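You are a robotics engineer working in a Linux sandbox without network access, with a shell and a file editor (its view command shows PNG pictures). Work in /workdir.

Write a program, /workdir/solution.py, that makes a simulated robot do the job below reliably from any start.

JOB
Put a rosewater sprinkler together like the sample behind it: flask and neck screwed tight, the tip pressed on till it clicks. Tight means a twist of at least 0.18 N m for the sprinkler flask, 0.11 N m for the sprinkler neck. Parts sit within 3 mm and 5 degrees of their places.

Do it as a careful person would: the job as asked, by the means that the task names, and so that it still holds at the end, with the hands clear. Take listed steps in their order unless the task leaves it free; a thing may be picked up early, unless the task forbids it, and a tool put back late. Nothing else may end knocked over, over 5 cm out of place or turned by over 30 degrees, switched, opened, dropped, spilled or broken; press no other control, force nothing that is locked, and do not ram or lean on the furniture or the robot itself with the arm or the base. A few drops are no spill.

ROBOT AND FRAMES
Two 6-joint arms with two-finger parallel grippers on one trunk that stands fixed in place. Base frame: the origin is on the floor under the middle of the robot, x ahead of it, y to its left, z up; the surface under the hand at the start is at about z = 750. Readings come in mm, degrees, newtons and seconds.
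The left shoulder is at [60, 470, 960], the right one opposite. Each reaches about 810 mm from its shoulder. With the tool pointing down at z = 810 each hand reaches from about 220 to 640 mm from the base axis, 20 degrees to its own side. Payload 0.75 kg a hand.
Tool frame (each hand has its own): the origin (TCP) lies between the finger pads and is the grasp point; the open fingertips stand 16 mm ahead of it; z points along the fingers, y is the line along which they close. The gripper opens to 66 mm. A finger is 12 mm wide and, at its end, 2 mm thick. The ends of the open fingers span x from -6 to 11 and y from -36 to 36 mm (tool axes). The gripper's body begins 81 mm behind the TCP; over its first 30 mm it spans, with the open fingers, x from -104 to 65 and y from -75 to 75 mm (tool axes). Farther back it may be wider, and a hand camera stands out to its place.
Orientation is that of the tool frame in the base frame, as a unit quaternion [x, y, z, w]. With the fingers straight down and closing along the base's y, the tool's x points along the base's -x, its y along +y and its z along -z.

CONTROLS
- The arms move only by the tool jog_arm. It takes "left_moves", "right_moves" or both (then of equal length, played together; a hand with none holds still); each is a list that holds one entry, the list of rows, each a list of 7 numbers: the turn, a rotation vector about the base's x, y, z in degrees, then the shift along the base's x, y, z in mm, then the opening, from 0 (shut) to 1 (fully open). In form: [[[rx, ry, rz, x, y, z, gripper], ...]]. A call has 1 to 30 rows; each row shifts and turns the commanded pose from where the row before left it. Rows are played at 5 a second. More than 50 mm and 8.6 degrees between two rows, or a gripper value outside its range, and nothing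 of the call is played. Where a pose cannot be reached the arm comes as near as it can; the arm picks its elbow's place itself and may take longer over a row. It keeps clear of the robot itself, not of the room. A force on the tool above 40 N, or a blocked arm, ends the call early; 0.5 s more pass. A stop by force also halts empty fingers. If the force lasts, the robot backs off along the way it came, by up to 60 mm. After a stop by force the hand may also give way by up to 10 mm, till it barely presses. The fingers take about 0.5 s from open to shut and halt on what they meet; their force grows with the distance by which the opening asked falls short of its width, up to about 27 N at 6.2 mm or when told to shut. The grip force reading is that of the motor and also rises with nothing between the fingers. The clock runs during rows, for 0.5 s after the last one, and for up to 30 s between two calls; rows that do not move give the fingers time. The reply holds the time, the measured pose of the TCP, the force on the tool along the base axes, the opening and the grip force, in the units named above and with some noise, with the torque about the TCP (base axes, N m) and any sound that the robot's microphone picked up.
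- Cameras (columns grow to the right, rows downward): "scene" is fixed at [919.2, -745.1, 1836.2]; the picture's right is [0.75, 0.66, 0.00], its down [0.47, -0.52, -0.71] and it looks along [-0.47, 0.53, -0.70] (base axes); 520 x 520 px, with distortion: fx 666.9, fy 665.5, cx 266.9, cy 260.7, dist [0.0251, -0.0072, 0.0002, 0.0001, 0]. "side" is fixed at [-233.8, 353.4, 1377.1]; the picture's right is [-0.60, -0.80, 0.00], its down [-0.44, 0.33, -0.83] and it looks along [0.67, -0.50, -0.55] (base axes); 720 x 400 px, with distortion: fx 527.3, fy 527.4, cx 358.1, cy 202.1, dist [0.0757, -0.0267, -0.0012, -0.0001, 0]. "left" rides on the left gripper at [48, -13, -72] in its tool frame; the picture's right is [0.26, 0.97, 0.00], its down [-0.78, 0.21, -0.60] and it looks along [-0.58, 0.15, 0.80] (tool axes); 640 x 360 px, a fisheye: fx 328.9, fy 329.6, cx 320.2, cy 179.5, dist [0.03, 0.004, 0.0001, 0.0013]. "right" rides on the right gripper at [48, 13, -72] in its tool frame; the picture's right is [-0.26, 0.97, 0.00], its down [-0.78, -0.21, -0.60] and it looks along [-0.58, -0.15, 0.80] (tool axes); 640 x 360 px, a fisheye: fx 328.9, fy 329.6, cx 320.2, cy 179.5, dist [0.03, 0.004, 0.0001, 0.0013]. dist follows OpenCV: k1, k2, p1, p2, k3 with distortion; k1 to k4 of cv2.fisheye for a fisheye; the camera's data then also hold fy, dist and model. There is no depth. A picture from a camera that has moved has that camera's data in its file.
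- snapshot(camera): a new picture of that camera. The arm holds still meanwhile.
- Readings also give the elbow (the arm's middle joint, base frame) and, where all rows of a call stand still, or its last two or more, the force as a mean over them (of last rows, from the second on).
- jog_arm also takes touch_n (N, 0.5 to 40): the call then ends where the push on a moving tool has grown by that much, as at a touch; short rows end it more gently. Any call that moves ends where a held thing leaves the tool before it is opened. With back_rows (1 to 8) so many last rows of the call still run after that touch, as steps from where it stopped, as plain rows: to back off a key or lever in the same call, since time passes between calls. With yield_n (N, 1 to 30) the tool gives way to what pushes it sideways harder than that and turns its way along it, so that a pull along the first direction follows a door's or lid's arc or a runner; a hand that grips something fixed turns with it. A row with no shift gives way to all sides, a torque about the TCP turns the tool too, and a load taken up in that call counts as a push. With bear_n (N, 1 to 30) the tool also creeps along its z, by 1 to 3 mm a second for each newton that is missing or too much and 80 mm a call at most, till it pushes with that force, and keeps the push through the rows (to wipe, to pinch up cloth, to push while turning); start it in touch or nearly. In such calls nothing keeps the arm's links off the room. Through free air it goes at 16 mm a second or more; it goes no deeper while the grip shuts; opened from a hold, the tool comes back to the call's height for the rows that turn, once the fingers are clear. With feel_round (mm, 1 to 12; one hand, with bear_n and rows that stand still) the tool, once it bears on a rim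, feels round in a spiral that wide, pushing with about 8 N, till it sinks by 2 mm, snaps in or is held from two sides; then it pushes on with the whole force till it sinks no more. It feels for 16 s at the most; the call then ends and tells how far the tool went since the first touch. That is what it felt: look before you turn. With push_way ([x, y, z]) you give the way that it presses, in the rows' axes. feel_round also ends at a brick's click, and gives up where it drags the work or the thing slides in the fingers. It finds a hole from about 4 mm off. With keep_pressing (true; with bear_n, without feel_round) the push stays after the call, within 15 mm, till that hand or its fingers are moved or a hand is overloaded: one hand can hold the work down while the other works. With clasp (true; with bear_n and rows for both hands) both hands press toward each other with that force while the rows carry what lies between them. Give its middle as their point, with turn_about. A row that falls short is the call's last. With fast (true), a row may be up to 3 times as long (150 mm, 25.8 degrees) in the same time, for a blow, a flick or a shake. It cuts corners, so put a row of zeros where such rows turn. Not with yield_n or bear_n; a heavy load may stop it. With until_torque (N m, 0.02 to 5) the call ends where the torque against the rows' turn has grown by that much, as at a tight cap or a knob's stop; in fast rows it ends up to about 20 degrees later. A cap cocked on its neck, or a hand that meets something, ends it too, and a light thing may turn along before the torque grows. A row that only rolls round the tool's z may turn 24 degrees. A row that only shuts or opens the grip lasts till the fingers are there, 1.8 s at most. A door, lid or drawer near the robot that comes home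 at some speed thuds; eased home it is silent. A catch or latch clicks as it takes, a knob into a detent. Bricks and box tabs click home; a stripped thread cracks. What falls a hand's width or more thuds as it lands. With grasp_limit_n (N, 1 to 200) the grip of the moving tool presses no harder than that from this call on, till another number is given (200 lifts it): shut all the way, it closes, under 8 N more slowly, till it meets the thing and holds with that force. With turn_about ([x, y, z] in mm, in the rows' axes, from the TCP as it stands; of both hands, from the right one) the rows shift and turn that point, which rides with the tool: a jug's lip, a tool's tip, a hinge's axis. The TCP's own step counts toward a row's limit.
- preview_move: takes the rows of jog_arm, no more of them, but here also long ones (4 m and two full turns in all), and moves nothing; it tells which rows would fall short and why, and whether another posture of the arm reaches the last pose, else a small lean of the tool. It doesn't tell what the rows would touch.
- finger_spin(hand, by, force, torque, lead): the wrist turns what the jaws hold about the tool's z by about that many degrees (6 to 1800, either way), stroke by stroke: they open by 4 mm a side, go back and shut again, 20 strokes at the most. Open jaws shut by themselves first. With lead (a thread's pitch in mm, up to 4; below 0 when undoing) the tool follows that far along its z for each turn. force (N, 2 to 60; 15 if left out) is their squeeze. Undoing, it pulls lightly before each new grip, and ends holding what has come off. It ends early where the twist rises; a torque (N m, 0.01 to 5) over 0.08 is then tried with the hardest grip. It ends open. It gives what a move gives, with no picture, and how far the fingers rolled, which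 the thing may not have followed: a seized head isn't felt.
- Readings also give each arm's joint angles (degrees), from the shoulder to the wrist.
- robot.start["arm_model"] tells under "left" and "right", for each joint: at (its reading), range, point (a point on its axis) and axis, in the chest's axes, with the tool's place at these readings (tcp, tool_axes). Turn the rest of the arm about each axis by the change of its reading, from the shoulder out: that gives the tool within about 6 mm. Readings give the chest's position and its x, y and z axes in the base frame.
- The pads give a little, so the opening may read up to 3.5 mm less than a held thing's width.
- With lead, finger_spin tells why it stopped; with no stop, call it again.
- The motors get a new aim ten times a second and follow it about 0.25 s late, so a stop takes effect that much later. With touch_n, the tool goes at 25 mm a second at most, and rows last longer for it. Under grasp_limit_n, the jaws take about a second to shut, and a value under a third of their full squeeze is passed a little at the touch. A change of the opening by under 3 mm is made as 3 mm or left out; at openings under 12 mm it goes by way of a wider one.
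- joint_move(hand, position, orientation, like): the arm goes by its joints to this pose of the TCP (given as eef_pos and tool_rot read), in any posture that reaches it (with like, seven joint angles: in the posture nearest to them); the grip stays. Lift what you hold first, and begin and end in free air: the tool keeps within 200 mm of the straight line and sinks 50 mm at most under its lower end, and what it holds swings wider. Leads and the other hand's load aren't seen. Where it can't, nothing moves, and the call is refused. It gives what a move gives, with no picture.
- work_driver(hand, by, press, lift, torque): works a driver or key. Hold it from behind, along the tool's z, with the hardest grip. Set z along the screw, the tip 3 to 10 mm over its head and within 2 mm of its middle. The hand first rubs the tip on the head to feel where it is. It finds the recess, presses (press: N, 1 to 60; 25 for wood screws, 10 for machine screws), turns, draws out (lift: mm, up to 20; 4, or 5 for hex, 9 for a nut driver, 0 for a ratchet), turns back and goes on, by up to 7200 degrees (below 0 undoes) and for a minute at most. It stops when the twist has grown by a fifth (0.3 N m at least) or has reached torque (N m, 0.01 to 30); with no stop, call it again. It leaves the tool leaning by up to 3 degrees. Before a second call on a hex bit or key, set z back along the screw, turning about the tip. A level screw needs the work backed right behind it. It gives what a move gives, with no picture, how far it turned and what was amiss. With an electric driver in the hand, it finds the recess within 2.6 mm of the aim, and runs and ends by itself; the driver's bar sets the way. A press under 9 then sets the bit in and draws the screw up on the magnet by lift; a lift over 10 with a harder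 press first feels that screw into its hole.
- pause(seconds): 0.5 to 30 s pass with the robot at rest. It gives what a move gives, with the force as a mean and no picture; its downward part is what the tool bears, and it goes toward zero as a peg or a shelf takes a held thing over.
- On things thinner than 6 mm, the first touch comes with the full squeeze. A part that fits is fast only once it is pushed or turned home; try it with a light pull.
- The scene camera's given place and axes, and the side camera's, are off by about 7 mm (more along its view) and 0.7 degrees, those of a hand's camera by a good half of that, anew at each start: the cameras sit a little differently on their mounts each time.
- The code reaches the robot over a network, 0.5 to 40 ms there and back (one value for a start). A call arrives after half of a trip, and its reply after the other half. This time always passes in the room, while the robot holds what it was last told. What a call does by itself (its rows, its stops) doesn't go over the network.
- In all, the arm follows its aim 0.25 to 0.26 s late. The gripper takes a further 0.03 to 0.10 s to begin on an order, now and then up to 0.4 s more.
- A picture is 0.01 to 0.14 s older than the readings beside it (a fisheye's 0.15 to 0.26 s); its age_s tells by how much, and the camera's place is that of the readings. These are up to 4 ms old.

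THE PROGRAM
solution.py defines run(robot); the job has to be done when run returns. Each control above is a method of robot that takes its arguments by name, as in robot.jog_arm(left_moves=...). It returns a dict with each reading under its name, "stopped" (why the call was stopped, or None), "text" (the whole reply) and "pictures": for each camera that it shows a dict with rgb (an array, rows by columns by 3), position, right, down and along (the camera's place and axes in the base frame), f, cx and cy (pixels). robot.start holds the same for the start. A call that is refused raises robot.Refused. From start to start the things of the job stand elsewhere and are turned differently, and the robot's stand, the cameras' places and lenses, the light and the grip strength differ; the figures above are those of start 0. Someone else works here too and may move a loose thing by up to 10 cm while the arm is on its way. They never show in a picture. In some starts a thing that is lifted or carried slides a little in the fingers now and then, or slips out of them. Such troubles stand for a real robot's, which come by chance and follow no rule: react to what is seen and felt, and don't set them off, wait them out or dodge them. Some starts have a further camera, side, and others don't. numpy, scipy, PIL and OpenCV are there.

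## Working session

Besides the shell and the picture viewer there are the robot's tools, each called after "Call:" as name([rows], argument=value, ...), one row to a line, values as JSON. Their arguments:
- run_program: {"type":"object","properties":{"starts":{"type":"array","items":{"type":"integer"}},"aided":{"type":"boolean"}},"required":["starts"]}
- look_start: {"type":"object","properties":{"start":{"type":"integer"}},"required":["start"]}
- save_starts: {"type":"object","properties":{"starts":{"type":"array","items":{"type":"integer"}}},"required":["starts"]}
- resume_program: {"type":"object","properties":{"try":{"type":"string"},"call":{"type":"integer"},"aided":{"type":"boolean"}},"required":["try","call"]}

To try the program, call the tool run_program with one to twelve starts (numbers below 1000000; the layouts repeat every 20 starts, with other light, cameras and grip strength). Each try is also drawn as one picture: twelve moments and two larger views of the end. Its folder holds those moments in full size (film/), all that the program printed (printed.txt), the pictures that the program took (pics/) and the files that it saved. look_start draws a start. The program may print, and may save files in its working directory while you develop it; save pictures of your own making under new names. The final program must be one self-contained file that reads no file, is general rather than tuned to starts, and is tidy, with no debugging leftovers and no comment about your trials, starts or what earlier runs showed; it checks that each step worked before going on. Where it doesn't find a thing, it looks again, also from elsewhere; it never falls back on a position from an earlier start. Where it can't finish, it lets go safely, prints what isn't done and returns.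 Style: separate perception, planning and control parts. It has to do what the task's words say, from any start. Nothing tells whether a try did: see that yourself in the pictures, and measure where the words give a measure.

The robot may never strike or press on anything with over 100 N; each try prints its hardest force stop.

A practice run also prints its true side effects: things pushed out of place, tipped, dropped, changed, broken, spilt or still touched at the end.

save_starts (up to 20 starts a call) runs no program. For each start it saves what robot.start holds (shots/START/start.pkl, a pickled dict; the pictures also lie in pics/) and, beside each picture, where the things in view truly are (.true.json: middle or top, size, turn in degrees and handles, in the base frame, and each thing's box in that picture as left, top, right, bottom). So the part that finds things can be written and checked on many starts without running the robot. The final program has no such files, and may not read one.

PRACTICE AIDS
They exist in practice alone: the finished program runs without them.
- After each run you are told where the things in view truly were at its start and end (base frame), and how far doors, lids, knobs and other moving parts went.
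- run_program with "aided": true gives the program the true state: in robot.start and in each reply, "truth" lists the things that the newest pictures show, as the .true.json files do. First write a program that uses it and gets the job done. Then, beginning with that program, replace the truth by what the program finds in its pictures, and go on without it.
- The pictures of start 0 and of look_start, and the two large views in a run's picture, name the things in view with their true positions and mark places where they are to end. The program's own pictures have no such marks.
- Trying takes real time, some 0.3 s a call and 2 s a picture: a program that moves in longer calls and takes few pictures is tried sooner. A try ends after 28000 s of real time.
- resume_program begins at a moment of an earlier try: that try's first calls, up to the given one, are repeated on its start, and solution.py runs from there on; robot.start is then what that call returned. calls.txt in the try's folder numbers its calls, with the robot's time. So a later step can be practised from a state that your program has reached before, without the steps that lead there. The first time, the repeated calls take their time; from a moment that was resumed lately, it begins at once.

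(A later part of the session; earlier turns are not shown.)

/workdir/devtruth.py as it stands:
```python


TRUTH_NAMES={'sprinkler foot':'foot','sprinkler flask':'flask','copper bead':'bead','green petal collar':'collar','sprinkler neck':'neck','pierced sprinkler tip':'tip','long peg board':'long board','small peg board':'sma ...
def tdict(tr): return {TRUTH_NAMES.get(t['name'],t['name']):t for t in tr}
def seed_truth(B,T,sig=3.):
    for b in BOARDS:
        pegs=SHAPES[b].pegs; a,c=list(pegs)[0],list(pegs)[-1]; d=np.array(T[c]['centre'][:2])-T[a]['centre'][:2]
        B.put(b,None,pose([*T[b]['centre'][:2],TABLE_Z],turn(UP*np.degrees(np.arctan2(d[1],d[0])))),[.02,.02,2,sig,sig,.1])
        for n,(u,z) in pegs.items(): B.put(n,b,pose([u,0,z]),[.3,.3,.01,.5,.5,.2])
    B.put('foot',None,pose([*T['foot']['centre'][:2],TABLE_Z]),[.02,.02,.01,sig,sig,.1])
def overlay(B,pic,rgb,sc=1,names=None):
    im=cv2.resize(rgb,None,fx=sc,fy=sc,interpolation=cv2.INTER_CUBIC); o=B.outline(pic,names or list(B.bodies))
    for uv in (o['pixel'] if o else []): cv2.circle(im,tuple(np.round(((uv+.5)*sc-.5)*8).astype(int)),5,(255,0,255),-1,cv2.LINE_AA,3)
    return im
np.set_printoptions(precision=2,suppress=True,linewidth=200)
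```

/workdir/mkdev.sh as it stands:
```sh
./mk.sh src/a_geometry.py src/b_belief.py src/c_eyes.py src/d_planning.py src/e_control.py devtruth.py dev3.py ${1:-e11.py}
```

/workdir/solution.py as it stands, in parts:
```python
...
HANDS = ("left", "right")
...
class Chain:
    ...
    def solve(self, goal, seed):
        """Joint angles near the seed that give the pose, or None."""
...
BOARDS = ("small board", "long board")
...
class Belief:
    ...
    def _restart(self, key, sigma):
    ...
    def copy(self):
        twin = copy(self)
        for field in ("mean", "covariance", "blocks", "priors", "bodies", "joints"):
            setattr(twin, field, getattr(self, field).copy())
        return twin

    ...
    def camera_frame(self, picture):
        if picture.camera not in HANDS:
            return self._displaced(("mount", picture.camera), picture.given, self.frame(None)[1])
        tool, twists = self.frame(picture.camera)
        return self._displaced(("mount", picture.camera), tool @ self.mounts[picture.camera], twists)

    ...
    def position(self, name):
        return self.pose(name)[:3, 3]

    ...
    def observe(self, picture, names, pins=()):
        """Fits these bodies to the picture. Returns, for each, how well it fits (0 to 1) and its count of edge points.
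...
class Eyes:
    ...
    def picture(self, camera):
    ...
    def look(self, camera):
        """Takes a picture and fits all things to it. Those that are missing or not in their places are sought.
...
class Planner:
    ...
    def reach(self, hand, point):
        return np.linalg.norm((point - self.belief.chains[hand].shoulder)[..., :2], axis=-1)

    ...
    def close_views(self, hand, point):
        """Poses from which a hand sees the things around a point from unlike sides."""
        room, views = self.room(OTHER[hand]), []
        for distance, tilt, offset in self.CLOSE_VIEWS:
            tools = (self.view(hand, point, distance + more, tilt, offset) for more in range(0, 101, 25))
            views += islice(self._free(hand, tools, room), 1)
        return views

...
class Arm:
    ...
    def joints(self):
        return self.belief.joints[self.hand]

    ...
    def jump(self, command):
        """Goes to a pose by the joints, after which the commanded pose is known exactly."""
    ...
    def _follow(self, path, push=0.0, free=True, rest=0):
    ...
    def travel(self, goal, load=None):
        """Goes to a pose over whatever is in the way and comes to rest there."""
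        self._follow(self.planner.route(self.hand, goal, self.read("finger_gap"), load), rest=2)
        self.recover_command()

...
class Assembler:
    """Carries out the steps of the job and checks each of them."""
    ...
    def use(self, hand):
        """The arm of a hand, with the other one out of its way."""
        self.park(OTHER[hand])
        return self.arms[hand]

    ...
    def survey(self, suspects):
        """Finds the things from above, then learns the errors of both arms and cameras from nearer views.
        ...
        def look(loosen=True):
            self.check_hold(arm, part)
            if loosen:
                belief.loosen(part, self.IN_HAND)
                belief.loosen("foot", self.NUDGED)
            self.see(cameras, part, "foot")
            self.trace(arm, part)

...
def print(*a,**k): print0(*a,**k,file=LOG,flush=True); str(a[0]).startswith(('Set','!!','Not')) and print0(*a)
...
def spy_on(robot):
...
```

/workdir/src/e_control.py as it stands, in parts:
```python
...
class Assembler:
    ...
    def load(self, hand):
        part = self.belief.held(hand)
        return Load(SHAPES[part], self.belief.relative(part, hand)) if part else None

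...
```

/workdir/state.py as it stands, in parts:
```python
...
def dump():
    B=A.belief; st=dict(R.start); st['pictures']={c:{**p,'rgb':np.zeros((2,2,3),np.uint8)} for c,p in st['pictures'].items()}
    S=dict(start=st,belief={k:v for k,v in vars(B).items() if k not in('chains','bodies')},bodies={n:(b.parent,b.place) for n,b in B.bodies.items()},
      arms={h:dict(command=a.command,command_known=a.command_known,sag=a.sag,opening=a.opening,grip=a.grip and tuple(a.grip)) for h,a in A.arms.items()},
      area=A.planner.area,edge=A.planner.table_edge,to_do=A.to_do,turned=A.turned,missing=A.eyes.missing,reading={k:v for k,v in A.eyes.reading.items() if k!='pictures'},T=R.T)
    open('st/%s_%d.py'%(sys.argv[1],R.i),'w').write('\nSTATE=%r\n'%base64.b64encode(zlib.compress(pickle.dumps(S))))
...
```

```bash
cd /workdir && cat e27.py; sed -n 1,140p src/c_eyes.py
```

```text
def run(robot):
    R=spy_on(robot); A=R.A=Assembler(R); B=A.belief; P=A.planner
    for arm in A.arms.values(): arm.jump(arm.home)
    A.survey([])
    for n,b in B.bodies.items(): print('!!',n,b.parent,B.position(n).round(),R.T.get(n,{}).get('centre'))
    way=P.slide(); print('!! way',way,'edge',P.table_edge); print('!! grip',P.grip('foot',way[-1]),P.grip('foot'))
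    st={k:v for k,v in vars(B.copy()).items() if k not in('chains','bodies')},{n:(b.parent,b.place) for n,b in B.bodies.items()}
    pickle.dump(R.log,open('log.pkl','wb')); pickle.dump([('x','foot',st,[],P.area,P.table_edge)],open('rec.pkl','wb'))


# ======================================================================== perception: finding things

def resting(shape, axis):
    """The pose in which a part with its axis this way rests on level ground, its heart over the origin."""
    rotation = rotation_onto(UP, axis)
    heart = rotation @ shape.heart.mean(0)
    return pose([-heart[0], -heart[1], -(shape.rings @ rotation[2]).min()], rotation)


def directions(tilts, step):
    """Directions at these angles from the vertical, about so many degrees apart."""
    return [turn(UP * heading) @ turn([0, tilt, 0]) @ UP for tilt in tilts
            for heading in np.linspace(0, 360, int(360 * np.sin(tilt * DEG) / step) + 1, endpoint=False)]


def probes(shape, frame, eye, pixel_angle, slack=0.0):
    """Pairs of points just inside and just outside a shape's outline, or by some slack more."""
    local_eye = inward(frame, eye)
    pixel = pixel_angle * np.linalg.norm(local_eye)
    points, tangents, normals, kind, material, _ = shape.edges(local_eye, 5 * pixel + slack)
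    keep = (kind == LIMB) & (material == shape.material) & ~shape.hides(local_eye, points, -0.25)
    across = unit(np.cross(tangents, points - local_eye))
    across *= np.sign((across * normals).sum(1, keepdims=True))
    depths = (3.0 * pixel, 8.0) if isinstance(shape, Board) else (2.0 * pixel + slack,)
    return [outward(frame, np.vstack([(points + side * depth * across)[keep] for depth in depths])) for side in (-1, 1)]


def filling(views, shape, stance, spots):
    """How much of a shape's material some views (picture, camera's pose) show at each spot, and how well each view shows it."""
    hearts = spots[:, None] + outward(stance, shape.heart)
    samples = np.array([picture.material_at(camera, hearts, shape.material) for picture, camera in views])
    filled, shown = samples.mean(3).swapaxes(0, 1)
    return filled.sum(0) / np.maximum(shown.sum(0), 1), shown


def candidates(views, shape, stances, spots, count, slack=0.0):
    """The few poses, each a stance at a spot, at which an outline stands out best in some views."""
    filled, shown = filling(views, shape, stances[0], spots)
    spots, shown, found = spots[filled > 0.4], shown[:, filled > 0.4], []
    tiles = spots[:, :2] // 60
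    for tile in np.unique(tiles, axis=0):
        inside = (tiles == tile).all(1)
        near, middle = spots[inside], spots[inside].mean(0)
        clearest = [views[index] for index in np.argsort(-shown[:, inside].mean(1))[:4]]
        for stance in stances:
            contrast = np.zeros(len(near))
            for picture, camera in clearest:
                pair = probes(shape, shifted(stance, middle), camera[:3, 3], 1 / picture.lens.focal[0], slack)
                inner, outer = ((near - middle)[:, None] + points for points in pair)
                contrast += picture.contrast(camera, inner, outer, shape.material)[0].mean(1) / len(clearest)
            found.append((contrast.max(), shifted(stance, near[contrast.argmax()])))
    chosen = []
    for contrast, frame in sorted(found, key=lambda entry: -entry[0]):
        if contrast > 0.15 and len(chosen) < count and all(np.abs(difference(frame, other)).max() > 25 for other in chosen):
            chosen.append(frame)
    return chosen


def spots_between(low, high, step=3.0):
    xs, ys = np.meshgrid(np.arange(low[0], high[0], step), np.arange(low[1], high[1], step))
    return np.c_[xs.ravel(), ys.ravel(), np.full(xs.size, TABLE_Z)]


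# How well a thing fits a picture at a pose, and the pins that lead a fit there.
Sighting = namedtuple("Sighting", "score frame pins")


class Eyes:
    """Keeps the belief up to date with the robot's readings and pictures."""
    ON_PEG = (0.3, 0.3, 0.01, 0.5, 0.5, 0.2)
    ON_GROUND = (1.0, 1.0, 0.01, 2.0, 2.0, 0.3)
    SLID = (4.0, 4.0, 0.01, 0.8, 0.8, 1.0)
    ASTRAY = (8.0, 8.0, 0.01, 3.0, 3.0, 3.0)
    WORK_AREA = ((200, -480), (800, 480))
    FARTHEST_MOVE = 125.0
    MISFIT, GOOD_FIT, FEWEST_POINTS = 0.08, 0.16, 25
    PROMINENT = 0.33
    PAD = np.array([0.0, 0.0, 6.0])

    def __init__(self, robot):
        self.robot, self.belief = robot, Belief(robot.start)
        self.missing, self.moved = set(STANDING), set()
        self.first_survey = None
        self.note(robot.start)

    def note(self, reply):
        self.reading = reply
        self.belief.follow({hand: chain.refine(chain.from_reading(reply[hand + "_joint angles"]), read_pose(reply, hand))
                            for hand, chain in self.belief.chains.items()})

    def picture(self, camera):
        belief = self.belief
        data = self.robot.snapshot(camera=camera)["pictures"][camera]
        joints = dict(belief.joints)
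        if camera in HANDS:
            joints[camera] = belief.chains[camera].refine(joints[camera], given_pose(data) @ inverse(belief.mounts[camera]))
            belief.follow(joints)
        return Picture(camera, data, joints, {hand: self.reading[hand + "_finger_gap"] for hand in HANDS})

    def look(self, camera):
        """Takes a picture and fits all things to it. Those that are missing or not in their places are sought.

        Any brass ball may pass for the foot, so that counts as missing till a second picture shows it in the same place.
        """
        belief, picture = self.belief, self.picture(camera)
        if belief.held(camera):
            self.follow_hold(picture, belief.held(camera))
        trial = belief.copy()
        picture.fits = trial.observe(picture, list(belief.bodies))
        self.missing -= {name for name in self.missing
                         if self.shows(picture, name) and self._prominence(picture, trial, name) > self.PROMINENT}
        wanted = [name for name in STANDING if name in self.missing or self._doubtful(picture, name)]
        found = {name: self.seek(picture, name) for name in wanted}
        self.missing -= {name for name in wanted if found[name] and name != "foot"}
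        if wanted:
            gone = [part for name in wanted if not found[name] and self.misses(picture, name) for part in belief.stack(name)]
            present = [name for name in belief.bodies if name not in gone]
            picture.fits.update(belief.observe(picture, present, sum(found.values(), [])))
        else:
            belief.mean, belief.covariance = trial.mean, trial.covariance
        if "tip" in belief.bodies and belief.bodies["tip"].parent not in BOARDS:
            self.read_holes(picture, belief, 150)
        return picture

    @staticmethod
    def read_holes(picture, belief, farthest):
        """The tip's outline hardly tells how it leans; from near by, its rings of holes do. Returns whether they show."""
        middle = 15.5 * UP
        camera = inverse(belief.pose("tip") @ pose(middle)) @ belief.camera_frame(picture)[0]
        if np.linalg.norm(camera[:3, 3]) > farthest:
            return False
        leans = Rotation.from_rotvec(np.array(list(product(range(-20, 21), range(-20, 21), [0]))) * DEG).as_matrix()
        holes = np.einsum("mij,nj->mni", leans, TIP_HOLES - middle)
        facing = (unit(holes) * unit(camera[:3, 3] - holes)).sum(-1) > 0.25
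        darkness = picture.sample(picture.specks, picture.lens.project(inward(camera, holes)))
        scores = (darkness * facing).sum(1) / np.maximum(facing.sum(1), 80)
        clear = scores.max() > max(0.06, 3 * np.median(scores))
        if clear:
```

```bash
cd /workdir && grep -n "class Chain" -A75 src/a_geometry.py; cat mkres.sh; cat t50.py
```

```text
130:class Chain:
131-    """Kinematics of one arm. Twists are columns: the turn, then the shift of the origin.
132-
133-    Joint angles are counted alike for both arms: the first about the vertical, the two rolls against the tool's z.
134-    """
135-    MOVING = [0, 1, 3, 4, 5, 6]
136-
137-    def __init__(self, start, hand):
138-        model = start["arm_model"][hand]
139-        chest = pose(start["chest position"], np.array(start["chest axes"], float).T)
140-        tool_axes = Rotation.from_matrix(np.array(model["tool_axes"], float).T).as_matrix()
141-        self.tool = chest @ pose(model["tcp"], tool_axes)
142-        axes = unit(np.array(model["axis"], float)[self.MOVING] @ chest[:3, :3].T)
143-        self.points = outward(chest, np.array(model["point"])[self.MOVING])
144-        self.signs = np.sign([axes[0] @ UP, 1, 1, axes[3] @ (self.points[2] - self.points[4]), 1, -axes[5] @ self.tool[:3, 2]])
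145-        self.axes = axes * self.signs[:, None]
146-        self.limits = np.sort(np.array(model["range"], float)[self.MOVING] * self.signs[:, None])
147-        self.zero = self.from_reading(model["at"])
148-        self.shoulder = self.points[1]
149-
150-    def from_reading(self, angles):
151-        return np.array(angles, float)[self.MOVING] * self.signs
152-
153-    def to_reading(self, joints):
154-        return np.insert(joints * self.signs, 2, 0.0).tolist()
155-
156-    def links(self, joints):
157-        """How far each link has moved from the model's posture."""
158-        frames, frame = [], np.eye(4)
159-        for point, axis, angle in zip(self.points, self.axes, joints - self.zero):
160-            rotation = turn(axis * angle)
161-            frame = frame @ pose(point - rotation @ point, rotation)
162-            frames.append(frame)
163-        return np.array(frames)
164-
165-    def forward(self, joints):
166-        return self.links(joints)[-1] @ self.tool
167-
168-    def forward_twists(self, joints):
169-        frames = self.links(joints)
170-        axes = np.einsum("nij,nj->ni", frames[:, :3, :3], self.axes) * DEG
171-        points = np.einsum("nij,nj->ni", frames[:, :3, :3], self.points) + frames[:, :3, 3]
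172-        return frames[-1] @ self.tool, np.vstack([axes.T, np.cross(points, axes).T])
173-
174-    def forward_rates(self, joints):
175-        """The tool's pose, and its turn and the shift of its point for a degree of each joint."""
176-        tool, twists = self.forward_twists(joints)
177-        return tool, np.vstack([twists[:3] / DEG, twists[3:] + np.cross(twists[:3].T, tool[:3, 3]).T])
178-
179-    def solve(self, goal, seed):
180-        """Joint angles near the seed that give the pose, or None."""
181-        joints = np.array(seed, float)
182-        for _ in range(40):
183-            tool, rates = self.forward_rates(joints)
184-            error = difference(goal, tool)
185-            if np.abs(error).max() < 1e-3:
186-                return joints
187-            step = np.linalg.solve(rates.T @ rates + 1e-4 * np.eye(6), rates.T @ error)
188-            joints += step * min(1.0, 20 / np.abs(step).max())
189-        return None
190-
191-    def refine(self, joints, read):
192-        """The joint angles that agree best with the rounded readings of both the joints and the tool's pose."""
193-        tool, rates = self.forward_rates(joints)
194-        weights = np.array([0.5, 0.5, 0.5, 0.4, 0.4, 0.4])
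195-        return joints + np.linalg.solve(np.eye(6) + rates.T * weights @ rates, rates.T * weights @ difference(read, tool))
196-
197-
198-# ======================================================================== shapes
199-
200-FELT, WOOD, BRASS, COPPER, ENAMEL, RUBBER = range(6)
201-LIMB, CREASE = 0, 1
202-
203-
204-def circle(radius, step, start=0.0):
205-    """Outward directions and tangents about a step apart on a level circle, from a start in radians."""
./mk.sh src/a_geometry.py src/b_belief.py src/c_eyes.py src/d_planning.py src/e_control.py devtruth.py dev3.py st/$1.py restore.py $2
# camera places of an unaided run, with the calls between them
import sys,json,glob,numpy as np
d='/workdir/runs/'+sys.argv[1]; a,b=int(sys.argv[2]),int(sys.argv[3])
fs=sorted((f for f in glob.glob(d+'/pics/*.png') if '/000' not in f),key=lambda f:int(f.split('/')[-1].split('_')[0]))
calls=[l.split() for l in open(d+'/calls.txt')]; snaps=[c for c in calls if c[3]=='snapshot']
for c,f in zip(snaps,fs):
    if a<=int(c[0])<=b:
        j=json.load(open(f[:-3]+'json')); cam=f[:-4].split('_')[-1]; s=-1 if cam=='left' else 1
        M=np.array([[-.26*s,.97,0],[-.78,-.21*s,-.6],[-.58,-.15*s,.8]]).T; R=np.array([j['right'],j['down'],j['along']]).T@M.T
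        print('#'+c[0],c[1]+'s',f.split('/')[-1][:-4],'tcp',(j['position']-R@[48,13*s,-72]).round(),'z',R[:,2].round(2),'x',R[:,0].round(1))
```

```bash
cd /workdir && cat > e30.py <<'E'
def run(robot):
    R=spy_on(robot); A=R.A=Assembler(R); B=A.belief; P=A.planner
    for arm in A.arms.values(): arm.jump(arm.home)
    A.survey([])
    for hand in HANDS:
        arm=A.use(hand); board=min(BOARDS,key=lambda b:P.reach(hand,B.position(b)))
        view=P.close_views(hand,(B.position(board)*2+B.position('foot'))/3)[2]
        arm.travel(view); A.eyes.look(hand); q0=arm.joints.copy(); B0=B.copy()
        print('!! posture',hand,q0.round(1))
        for j in range(6):
            out=[]
            for s in (1,-1,1,-1):
                e=np.eye(6)[j]*s
                arm._follow([q0-2*e],rest=1,free=False); arm._follow([q0-e,q0],rest=3,free=False)
                pic=A.eyes.picture(hand); T=B0.copy(); T.joints=dict(B.joints); T._restart(('drift',hand),np.ones(6)*.4)
                T.observe(pic,list(T.bodies)); T.covariance=T.covariance
                d=T.mean[T.blocks['drift',hand]]; cam=T.camera_frame(pic)[0]
                U=B0.copy(); U.joints=dict(B.joints); U._restart(('drift',hand),np.eye(6)[j]*.5+1e-3); U.observe(pic,list(U.bodies))
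                lag=arm.chain.solve(arm.command,arm.joints)-arm.joints
                print('!!  j',j,'s %+d'%s,'drift',d.round(2),'only %.3f'%U.mean[U.blocks['drift',hand]][j],'lag',lag.round(2))
    pickle.dump(R.log,open('log.pkl','wb'))
E
./mkdev.sh e30.py; tail -3 solution.py
```

```text
                lag=arm.chain.solve(arm.command,arm.joints)-arm.joints
                print('!!  j',j,'s %+d'%s,'drift',d.round(2),'only %.3f'%U.mean[U.blocks['drift',hand]][j],'lag',lag.round(2))
    pickle.dump(R.log,open('log.pkl','wb'))
```

Call:
run_program(starts=[8], aided=true)

```text
start 8: the program crashed; ended at 113 s after 38 calls; force stops 0; side effects: none; picture: runs/071_start8/film.png
truly, at the start (base frame, mm): sprinkler foot middle [569.0, 9.0, 783.0], turned 86.0 degrees; copper bead middle [518.0, -178.0, 777.0], turned 128.0 degrees; green petal collar middle [447.0, 102.0, 775.0], turned 95.0 degrees; sprinkler flask middle [440.0, 192.0, 808.0], turned 95.0 degrees; sprinkler neck middle [555.0, -225.0, 811.0], turned 128.0 degrees; pierced sprinkler tip middle [480.0, -131.0, 776.0], turned 128.0 degrees; small peg board middle [443.0, 147.0, 764.0], turned -85.0 degrees; long peg board middle [518.0, -178.0, 764.0], turned -52.0 degrees; water jug middle [500.0, -450.0, 855.0], turned -70.0 degrees; sample sign middle [676.0, 41.0, 769.0], turned -82.0 degrees; sample sprinkler middle [736.0, 165.0, 879.0], turned 76.0 degrees
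truly, at the end (base frame, mm): sprinkler foot middle [569.0, 9.0, 783.0], turned 86.0 degrees; copper bead middle [518.0, -178.0, 777.0], turned 128.0 degrees; green petal collar middle [447.0, 102.0, 775.0], turned 95.0 degrees; sprinkler flask middle [440.0, 192.0, 808.0], turned 95.0 degrees; sprinkler neck middle [555.0, -225.0, 811.0], turned 128.0 degrees; pierced sprinkler tip middle [480.0, -131.0, 776.0], turned 128.0 degrees; small peg board middle [443.0, 147.0, 764.0], turned -85.0 degrees; sample sprinkler middle [736.0, 165.0, 879.0], turned 76.0 degrees; sample sign middle [676.0, 41.0, 769.0], turned -82.0 degrees; water jug middle [500.0, -450.0, 855.0], turned -70.0 degrees; white paper wrapper middle [821.0, 172.0, 751.0], its own corners [[825.0, 147.0, 750.0], [844.0, 182.0, 750.0], [817.0, 197.0, 750.0], [799.0, 161.0, 750.0]], 100% lying open; long peg board middle [518.0, -178.0, 764.0], turned -52.0 degrees; red and green broom middle [865.0, -121.0, 774.0], turned 16.0 degrees; lid middle [671.0, 493.0, 772.0], turned 58.0 degrees; black oil bottle middle [714.0, 466.0, 772.0], turned 58.0 degrees
Traceback (most recent call last):
  File "solution.py", line 2372, in run
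    view=P.close_views(hand,(B.position(board)*2+B.position('foot'))/3)[2]
         ~~~~~~~~~~~~~~~~~~~~~~~~~~~~~~~~~~~~~~~~~~~~~~~~~~~~~~~~~~~~~~^^^
IndexError: list index out of range
```

```bash
cd /workdir && sed -i 's|/3)\[2\]|/3)[-1]|' e30.py && ./mkdev.sh e30.py
```

```text
(no output)
```

Call:
run_program(starts=[8], aided=true)

```text
start 8: the program ran to its end; ended at 255 s after 181 calls; force stops 0; side effects: none; picture: runs/072_start8/film.png
truly, at the start (base frame, mm): sprinkler foot middle [569.0, 9.0, 783.0], turned 86.0 degrees; copper bead middle [518.0, -178.0, 777.0], turned 128.0 degrees; green petal collar middle [447.0, 102.0, 775.0], turned 95.0 degrees; sprinkler flask middle [440.0, 192.0, 808.0], turned 95.0 degrees; sprinkler neck middle [555.0, -225.0, 811.0], turned 128.0 degrees; pierced sprinkler tip middle [480.0, -131.0, 776.0], turned 128.0 degrees; small peg board middle [443.0, 147.0, 764.0], turned -85.0 degrees; long peg board middle [518.0, -178.0, 764.0], turned -52.0 degrees; water jug middle [500.0, -450.0, 855.0], turned -70.0 degrees; sample sign middle [676.0, 41.0, 769.0], turned -82.0 degrees; sample sprinkler middle [736.0, 165.0, 879.0], turned 76.0 degrees
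truly, at the end (base frame, mm): sprinkler foot middle [569.0, 9.0, 783.0], turned 86.0 degrees; copper bead middle [518.0, -178.0, 777.0], turned 128.0 degrees; green petal collar middle [447.0, 102.0, 775.0], turned 95.0 degrees; sprinkler flask middle [440.0, 192.0, 808.0], turned 95.0 degrees; sprinkler neck middle [555.0, -225.0, 811.0], turned 128.0 degrees; pierced sprinkler tip middle [480.0, -131.0, 776.0], turned 128.0 degrees; long peg board middle [518.0, -178.0, 764.0], turned -52.0 degrees; water jug middle [500.0, -450.0, 855.0], turned -70.0 degrees; small peg board middle [443.0, 147.0, 764.0], turned -85.0 degrees; sample sign middle [676.0, 41.0, 769.0], turned -82.0 degrees
  -0.01] only -0.017 lag [-0.15 -0.57 -0.8  -0.05 -0.01  0.15]
!!  j 0 s +1 drift [-0.02 -0.03 -0.01  0.01  0.02 -0.01] only -0.022 lag [ 0.21 -0.57 -0.79  0.17  0.1  -0.23]
!!  j 0 s -1 drift [-0.01 -0.04 -0.    0.01 -0.   -0.  ] only -0.009 lag [-0.14 -0.56 -0.75  0.07 -0.07  0.06]
!!  j 1 s +1 drift [-0.01 -0.01 -0.03  0.04  0.05 -0.02] only -0.012 lag [ 0.    0.01 -0.76 -0.05  0.1   0.05]
!!  j 1 s -1 drift [-0.01 -0.02 -0.01 -0.01  0.02 -0.02] only -0.016 lag [ 0.   -1.23 -0.77  0.18 -0.08 -0.23]
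!!  j 1 s +1 drift [-0.01 -0.02 -0.    0.02 -0.01  0.01] only -0.032 lag [ 0.01  0.14 -0.8  -0.04 -0.02  0.26]
!!  j 1 s -1 drift [-0.03 -0.01  0.    0.01 -0.03 -0.  ] only -0.029 lag [-0.03 -1.2  -0.78 -0.02 -0.01 -0.13]
!!  j 2 s +1 drift [-0.02 -0.02 -0.03  0.01  0.02 -0.01] only -0.031 lag [-0.03 -0.85 -0.52 -0.33  0.02  0.36]
!!  j 2 s -1 drift [-0.02 -0.   -0.02  0.03 -0.   -0.02] only -0.018 lag [-0.   -0.48 -1.15  0.08 -0.12 -0.04]
!!  j 2 s +1 drift [-0.02 -0.03  0.02  0.01  0.01 -0.01] only -0.003 lag [ 0.01 -0.72 -0.22  0.21 -0.21 -0.26]
!!  j 2 s -1 drift [-0.01 -0.01  0.01  0.    0.01 -0.01] only 0.013 lag [ 0.01 -0.54 -1.1  -0.12 -0.02  0.28]
!!  j 3 s +1 drift [-0.01 -0.01 -0.03  0.03  0.01 -0.  ] only 0.036 lag [ 0.01 -0.55 -0.86  0.17  0.18 -0.06]
!!  j 3 s -1 drift [-0.03 -0.01 -0.01  0.02  0.   -0.01] only 0.047 lag [-0.   -0.56 -0.77  0.14  0.14 -0.26]
!!  j 3 s +1 drift [-0.01 -0.01 -0.02  0.02  0.   -0.02] only 0.026 lag [ 0.02 -0.53 -0.81  0.39  0.01 -0.02]
!!  j 3 s -1 drift [-0.01 -0.02 -0.   -0.01 -0.01 -0.01] only -0.003 lag [ 0.   -0.53 -0.77 -0.07 -0.02 -0.05]
!!  j 4 s +1 drift [-0.   -0.03  0.01  0.01  0.01 -0.02] only -0.006 lag [-0.03 -0.63 -0.74 -0.22 -0.1   0.11]
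!!  j 4 s -1 drift [-0.01 -0.03 -0.02  0.    0.02 -0.02] only -0.036 lag [-0.03 -0.48 -0.87  0.12 -0.26 -0.25]
!!  j 4 s +1 drift [-0.03 -0.03 -0.    0.04 -0.01 -0.01] only -0.049 lag [-0.   -0.81 -0.55 -0.02  0.41  0.19]
!!  j 4 s -1 drift [-0.02 -0.01 -0.02  0.04  0.01 -0.01] only -0.026 lag [-0.02 -0.5  -0.63  0.15 -0.11 -0.03]
!!  j 5 s +1 drift [-0.01 -0.01 -0.04  0.02  0.03 -0.03] only -0.024 lag [ 0.02 -0.82 -0.73  0.05  0.08  0.06]
!!  j 5 s -1 drift [-0.   -0.01 -0.02  0.03  0.05 -0.01] only 0.003 lag [ 0.01 -0.53 -0.76  0.04 -0.18 -0.06]
!!  j 5 s +1 drift [-0.02  0.01 -0.01  0.03 -0.01 -0.01] only -0.023 lag [ 0.   -0.68 -0.71  0.04 -0.02  0.23]
!!  j 5 s -1 drift [-0.   -0.01 -0.    0.01 -0.01 -0.01] only -0.003 lag [-0.03 -0.41 -0.78 -0.16 -0.22  0.27]
```

```bash
cd /workdir && grep '^!!' runs/072_start8/dev.txt | head -28 | cut -c1-140
```

```text
!! posture left [-36.5  36.5  57.8  -0.5  85.8 -43.5]
!!  j 0 s +1 drift [ 0.07  0.08  0.02 -0.03  0.04 -0.03] only 0.059 lag [ 0.03 -1.11 -0.57 -0.08  0.33  0.09]
!!  j 0 s -1 drift [ 0.06  0.1  -0.01 -0.02  0.02 -0.01] only 0.056 lag [-0.08 -1.37 -0.53 -0.01  0.14  0.06]
!!  j 0 s +1 drift [ 0.05  0.09 -0.01 -0.03 -0.01 -0.01] only 0.055 lag [ 0.15 -1.33 -0.49  0.12  0.09 -0.01]
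!!  j 0 s -1 drift [ 0.06  0.1  -0.02 -0.    0.01 -0.02] only 0.048 lag [ 0.01 -1.24 -0.56 -0.02  0.11 -0.03]
!!  j 1 s +1 drift [ 0.08  0.07  0.02 -0.02  0.04 -0.05] only 0.089 lag [ 0.13 -0.42 -0.51 -0.01  0.25 -0.03]
!!  j 1 s -1 drift [ 0.07  0.1   0.01 -0.    0.05 -0.03] only 0.114 lag [ 0.12 -2.49 -0.29 -0.03 -0.03 -0.02]
!!  j 1 s +1 drift [ 0.07  0.09  0.01  0.    0.02 -0.04] only 0.087 lag [ 0.1  -0.65 -0.26  0.01  0.09 -0.02]
!!  j 1 s -1 drift [ 0.07  0.11 -0.01 -0.01  0.01 -0.02] only 0.098 lag [ 0.06 -2.46 -0.28  0.01 -0.11 -0.01]
!!  j 2 s +1 drift [ 0.05  0.09 -0.   -0.03  0.   -0.03] only 0.072 lag [ 0.04 -1.37  0.08  0.01  0.08 -0.02]
!!  j 2 s -1 drift [ 0.07  0.1   0.01 -0.03  0.04 -0.03] only 0.105 lag [ 0.05 -1.26 -0.94  0.    0.13 -0.  ]
!!  j 2 s +1 drift [ 0.05  0.09 -0.01 -0.05  0.02 -0.01] only 0.074 lag [ 0.05 -1.14  0.18  0.12  0.08 -0.  ]
!!  j 2 s -1 drift [ 0.07  0.1  -0.01  0.   -0.   -0.04] only 0.065 lag [ 0.05 -1.24 -0.26 -0.07  0.1  -0.01]
!!  j 3 s +1 drift [ 0.07  0.08 -0.   -0.03  0.02 -0.04] only -0.101 lag [ 0.07 -1.17 -0.18  0.04  0.03 -0.  ]
!!  j 3 s -1 drift [ 0.06  0.11 -0.   -0.03  0.02 -0.04] only -0.103 lag [ 0.09 -1.16 -0.3  -0.19  0.29 -0.01]
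!!  j 3 s +1 drift [ 0.07  0.08  0.   -0.01  0.   -0.03] only -0.088 lag [ 0.   -1.16 -0.36  0.02  0.03  0.01]
!!  j 3 s -1 drift [ 0.06  0.09 -0.01 -0.02  0.01  0.02] only -0.085 lag [ 0.03 -1.16 -0.37  0.07  0.12 -0.03]
!!  j 4 s +1 drift [ 0.04  0.09 -0.02 -0.03  0.02  0.01] only 0.015 lag [ 0.01 -1.14 -0.48  0.01  0.57 -0.03]
!!  j 4 s -1 drift [ 0.05  0.09 -0.02  0.01  0.02 -0.  ] only 0.030 lag [-0.02 -1.14 -0.46  0.    0.12  0.  ]
!!  j 4 s +1 drift [ 0.07  0.08 -0.   -0.02  0.04 -0.02] only 0.034 lag [-0.   -1.17 -0.43 -0.02  0.16 -0.01]
!!  j 4 s -1 drift [ 0.08  0.08 -0.01  0.    0.03 -0.01] only 0.030 lag [ 0.02 -1.16 -0.39  0.   -0.31 -0.01]
!!  j 5 s +1 drift [ 0.08  0.07  0.    0.01  0.04 -0.01] only 0.074 lag [ 0.02 -1.14 -0.44  0.09  0.12  0.17]
!!  j 5 s -1 drift [ 0.05  0.08 -0.   -0.    0.03 -0.01] only 0.044 lag [-0.01 -1.16 -0.36  0.08 -0.15 -0.3 ]
!!  j 5 s +1 drift [ 0.06  0.09 -0.01 -0.03  0.02 -0.02] only 0.048 lag [-0.01 -1.13 -0.66  0.02  0.23  0.38]
!!  j 5 s -1 drift [ 0.05  0.11 -0.02 -0.01  0.01 -0.02] only 0.042 lag [ 0.01 -1.12 -0.58  0.    0.19 -0.31]
!! posture right [ 36.    4.  114.9   1.9  37.5   7.8]
!!  j 0 s +1 drift [-0.02 -0.02 -0.    0.01 -0.01  0.01] only -0.017 lag [ 0.21 -0.59 -0.8   0.17  0.09 -0.24]
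!!  j 0 s -1 drift [-0.01 -0.03  0.01  0.04  0.   -0.01] only -0.017 lag [-0.15 -0.57 -0.8  -0.05 -0.01  0.15]
```

```bash
cd /workdir && cat > t55.py <<'E'
import pickle,sys,numpy as np,json,glob
d='runs/'+sys.argv[1]; a,b=int(sys.argv[2]),int(sys.argv[3]); part=sys.argv[4]
L=pickle.load(open(d+'/log.pkl','rb'))
for i in range(a,b+1):
    n,k,r=L[i]; T=[t for t in r.get('truth',[]) if part in t['name']]
    t=T and (T[0]['centre'],T[0]['foot_top_z'],T[0].get('tilt'))
    if n=='snapshot': print(i,n,k['camera'],[x for x in r if x not in('truth',)],r['text'][:60].replace('\n','|'),t)
    else:
        h='left' if 'left_moves' in k else 'right' if 'right_moves' in k else k.get('hand')
        rows=np.array(k.get(h+'_moves',[[[0]*7]])[0])
        print(i,n,h,len(rows),rows.sum(0)[:6].round(1),'t',r['clock'],r[h+'_eef_pos'],r[h+'_force'],t)
E
python t55.py 070_start8 130 166 flask | cut -c1-220; python t50.py 070_start8 138 165
```

```text
130 snapshot right ['stopped', 'text', 'taken'] taken ([413.0, -68.0, 870.0], [824.0, 916.0], 0)
131 jog_arm left 3 [-0.2 -0.   0.   1.2 -1.6  0.9] t 281.6 [411.5, -65.5, 857.5] [-4.7, 8.1, -1.2] ([413.0, -68.0, 867.0], [821.0, 914.0], 0)
132 jog_arm left 1 [-0.4 -0.2 -0.  -0.1 -1.2  1.6] t 282.4 [411.9, -65.8, 857.2] [-6.8, 10.3, -1.9] ([413.0, -68.0, 867.0], [821.0, 914.0], 0)
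133 jog_arm left 1 [-0.7 -0.4 -0.  -0.5  0.3 11.9] t 283.1 [410.5, -65.7, 855.2] [7.8, -12.4, -4.5] ([412.0, -68.0, 865.0], [819.0, 911.0], 1)
134 jog_arm left 2 [-0.2 -0.3  0.   1.8 -1.4  4.6] t 284.1 [411.2, -66.4, 858.2] [-2.5, 3.2, -5.9] ([413.0, -68.0, 868.0], [822.0, 915.0], 1)
135 jog_arm left 7 [  1.6   1.   -0.   -2.1   3.7 -29.5] t 286.0 [412.7, -67.3, 853.2] [0.9, -2.0, 3.3] ([414.0, -70.0, 863.0], [817.0, 909.0], 0)
136 jog_arm left 3 [ 0.3  0.2 -0.1 -1.2  0.6 -0.4] t 287.1 [413.1, -67.8, 853.0] [4.5, -5.3, 5.0] ([414.0, -70.0, 863.0], [816.0, 909.0], 1)
137 jog_arm left 3 [ 0.4  0.4  0.  -1.   1.2 -4.6] t 288.3 [413.0, -67.8, 853.0] [2.1, -3.6, 6.7] ([414.0, -70.0, 863.0], [816.0, 909.0], 1)
138 snapshot left ['stopped', 'text', 'taken'] taken ([414.0, -70.0, 863.0], [816.0, 909.0], 1)
139 snapshot right ['stopped', 'text', 'taken'] taken ([414.0, -70.0, 863.0], [816.0, 909.0], 1)
140 jog_arm left 8 [-3.2 -2.1  0.1  6.5 -6.8 48.4] t 292.4 [412.7, -68.0, 865.1] [0.6, -0.9, -7.1] ([414.0, -70.0, 875.0], [828.0, 922.0], 1)
141 snapshot left ['stopped', 'text', 'taken'] taken ([414.0, -70.0, 875.0], [828.0, 922.0], 1)
142 snapshot right ['stopped', 'text', 'taken'] taken ([414.0, -71.0, 876.0], [830.0, 923.0], 1)
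143 jog_arm left 3 [-0.9 -0.4 -0.  -4.3  3.7 -6.3] t 295.5 [411.0, -66.3, 863.7] [8.9, -14.3, -5.3] ([412.0, -68.0, 874.0], [827.0, 920.0], 1)
144 snapshot left ['stopped', 'text', 'taken'] taken ([412.0, -68.0, 874.0], [827.0, 920.0], 1)
145 snapshot right ['stopped', 'text', 'taken'] taken ([412.0, -68.0, 874.0], [827.0, 921.0], 1)
146 jog_arm left 4 [-0.2 -0.4 -0.1 -0.5 -0.3 -5.4] t 298.8 [410.2, -65.6, 859.9] [7.2, -10.2, -5.4] ([412.0, -68.0, 870.0], [823.0, 916.0], 1)
147 snapshot left ['stopped', 'text', 'taken'] taken ([412.0, -68.0, 870.0], [823.0, 916.0], 1)
148 snapshot right ['stopped', 'text', 'taken'] taken ([412.0, -68.0, 870.0], [824.0, 917.0], 1)
149 jog_arm left 2 [  0.5   0.1  -0.    0.5   1.  -10.6] t 301.8 [411.4, -66.2, 860.6] [5.2, -7.9, -1.7] ([413.0, -68.0, 871.0], [824.0, 917.0], 1)
150 jog_arm left 2 [  0.7   0.7  -0.1  -1.8   0.7 -11. ] t 302.7 [410.2, -65.1, 856.6] [2.6, -2.8, -0.5] ([411.0, -68.0, 866.0], [820.0, 913.0], 1)
151 jog_arm left 1 [-0.3 -0.1  0.2  3.3 -0.9  3.6] t 303.5 [410.5, -65.8, 857.8] [-7.2, 11.0, -0.9] ([412.0, -68.0, 868.0], [821.0, 914.0], 1)
152 jog_arm left 6 [  0.3   0.3  -0.   -1.2   1.8 -10.9] t 305.2 [410.7, -66.3, 853.9] [-0.5, -1.7, 1.4] ([412.0, -69.0, 864.0], [817.0, 911.0], 1)
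153 jog_arm left 3 [ 0.1 -0.1 -0.2 -2.  -1.3  0.3] t 306.4 [410.6, -66.0, 852.8] [-0.2, 1.8, 2.7] ([412.0, -68.0, 863.0], [816.0, 910.0], 1)
154 jog_arm left 3 [ 0.8  0.5  0.  -1.5  2.3 -6.2] t 307.5 [410.7, -66.1, 852.8] [-2.4, 2.9, 4.2] ([412.0, -69.0, 863.0], [816.0, 910.0], 1)
155 snapshot left ['stopped', 'text', 'taken'] taken ([412.0, -69.0, 863.0], [816.0, 910.0], 1)
156 snapshot right ['stopped', 'text', 'taken'] taken ([412.0, -69.0, 863.0], [816.0, 910.0], 1)
157 jog_arm left 8 [-2.8 -1.6  0.1  4.9 -5.7 48.7] t 311.7 [410.5, -66.7, 867.2] [0.9, -2.5, -7.8] ([412.0, -69.0, 877.0], [831.0, 924.0], 1)
158 snapshot left ['stopped', 'text', 'taken'] taken ([412.0, -69.0, 877.0], [831.0, 924.0], 1)
159 snapshot right ['stopped', 'text', 'taken'] taken ([412.0, -69.0, 878.0], [832.0, 925.0], 1)
160 jog_arm left 3 [-0.5 -1.  -0.1 -2.6  2.  -6.5] t 314.9 [410.2, -66.1, 866.4] [9.1, -12.9, -4.4] ([411.0, -68.0, 877.0], [829.0, 924.0], 2)
161 snapshot left ['stopped', 'text', 'taken'] taken ([411.0, -68.0, 877.0], [829.0, 924.0], 2)
162 snapshot right ['stopped', 'text', 'taken'] taken ([411.0, -68.0, 877.0], [830.0, 924.0], 2)
163 jog_arm left 5 [  1.3   0.7   0.1  -0.2   2.1 -24.6] t 318.5 [411.0, -66.3, 866.0] [0.7, -2.3, 0.1] ([412.0, -69.0, 876.0], [829.0, 923.0], 3)
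164 snapshot left ['stopped', 'text', 'taken'] taken ([412.0, -69.0, 876.0], [829.0, 923.0], 3)
165 snapshot right ['stopped', 'text', 'taken'] taken ([412.0, -68.0, 875.0], [828.0, 923.0], 3)
166 jog_arm left 5 [ 0.1 -0.   0.   0.2  0.4 -5.3] t 322.1 [411.3, -66.5, 860.4] [1.2, -0.2, 0.6] ([412.0, -68.0, 871.0], [823.0, 918.0], 3)
#138 288.3s 169_left tcp [412. -68. 853.] z [ 0.26 -0.39 -0.88] x [-0.4  0.8 -0.5]
#139 290.0s 170_right tcp [ 238. -137.  911.] z [ 0.45  0.12 -0.89] x [-0.8 -0.4 -0.5]
#141 292.4s 172_left tcp [412. -68. 866.] z [ 0.26 -0.39 -0.88] x [-0.4  0.8 -0.5]
#142 294.1s 173_right tcp [ 238. -137.  911.] z [ 0.45  0.12 -0.89] x [-0.8 -0.4 -0.5]
#144 295.6s 175_left tcp [410. -66. 864.] z [ 0.27 -0.41 -0.87] x [-0.4  0.8 -0.5]
#145 297.1s 176_right tcp [ 238. -137.  911.] z [ 0.45  0.12 -0.89] x [-0.8 -0.4 -0.5]
#147 298.8s 178_left tcp [410. -66. 860.] z [ 0.27 -0.41 -0.87] x [-0.4  0.8 -0.5]
#148 300.6s 179_right tcp [ 238. -137.  911.] z [ 0.45  0.12 -0.89] x [-0.8 -0.4 -0.5]
#155 307.5s 187_left tcp [410. -66. 854.] z [ 0.28 -0.42 -0.86] x [-0.4  0.8 -0.5]
#156 309.3s 188_right tcp [ 238. -137.  911.] z [ 0.45  0.12 -0.89] x [-0.8 -0.4 -0.5]
#158 311.7s 190_left tcp [410. -67. 868.] z [ 0.28 -0.42 -0.87] x [-0.4  0.8 -0.5]
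#159 313.5s 191_right tcp [ 238. -137.  911.] z [ 0.45  0.12 -0.89] x [-0.8 -0.4 -0.5]
#161 314.9s 193_left tcp [409. -66. 867.] z [ 0.29 -0.43 -0.85] x [-0.4  0.8 -0.5]
#162 316.6s 194_right tcp [ 238. -137.  911.] z [ 0.45  0.12 -0.89] x [-0.8 -0.4 -0.5]
#164 318.5s 197_left tcp [410. -66. 867.] z [ 0.3  -0.44 -0.85] x [-0.4  0.8 -0.5]
#165 320.2s 198_right tcp [ 238. -137.  911.] z [ 0.45  0.12 -0.89] x [-0.8 -0.4 -0.5]
```

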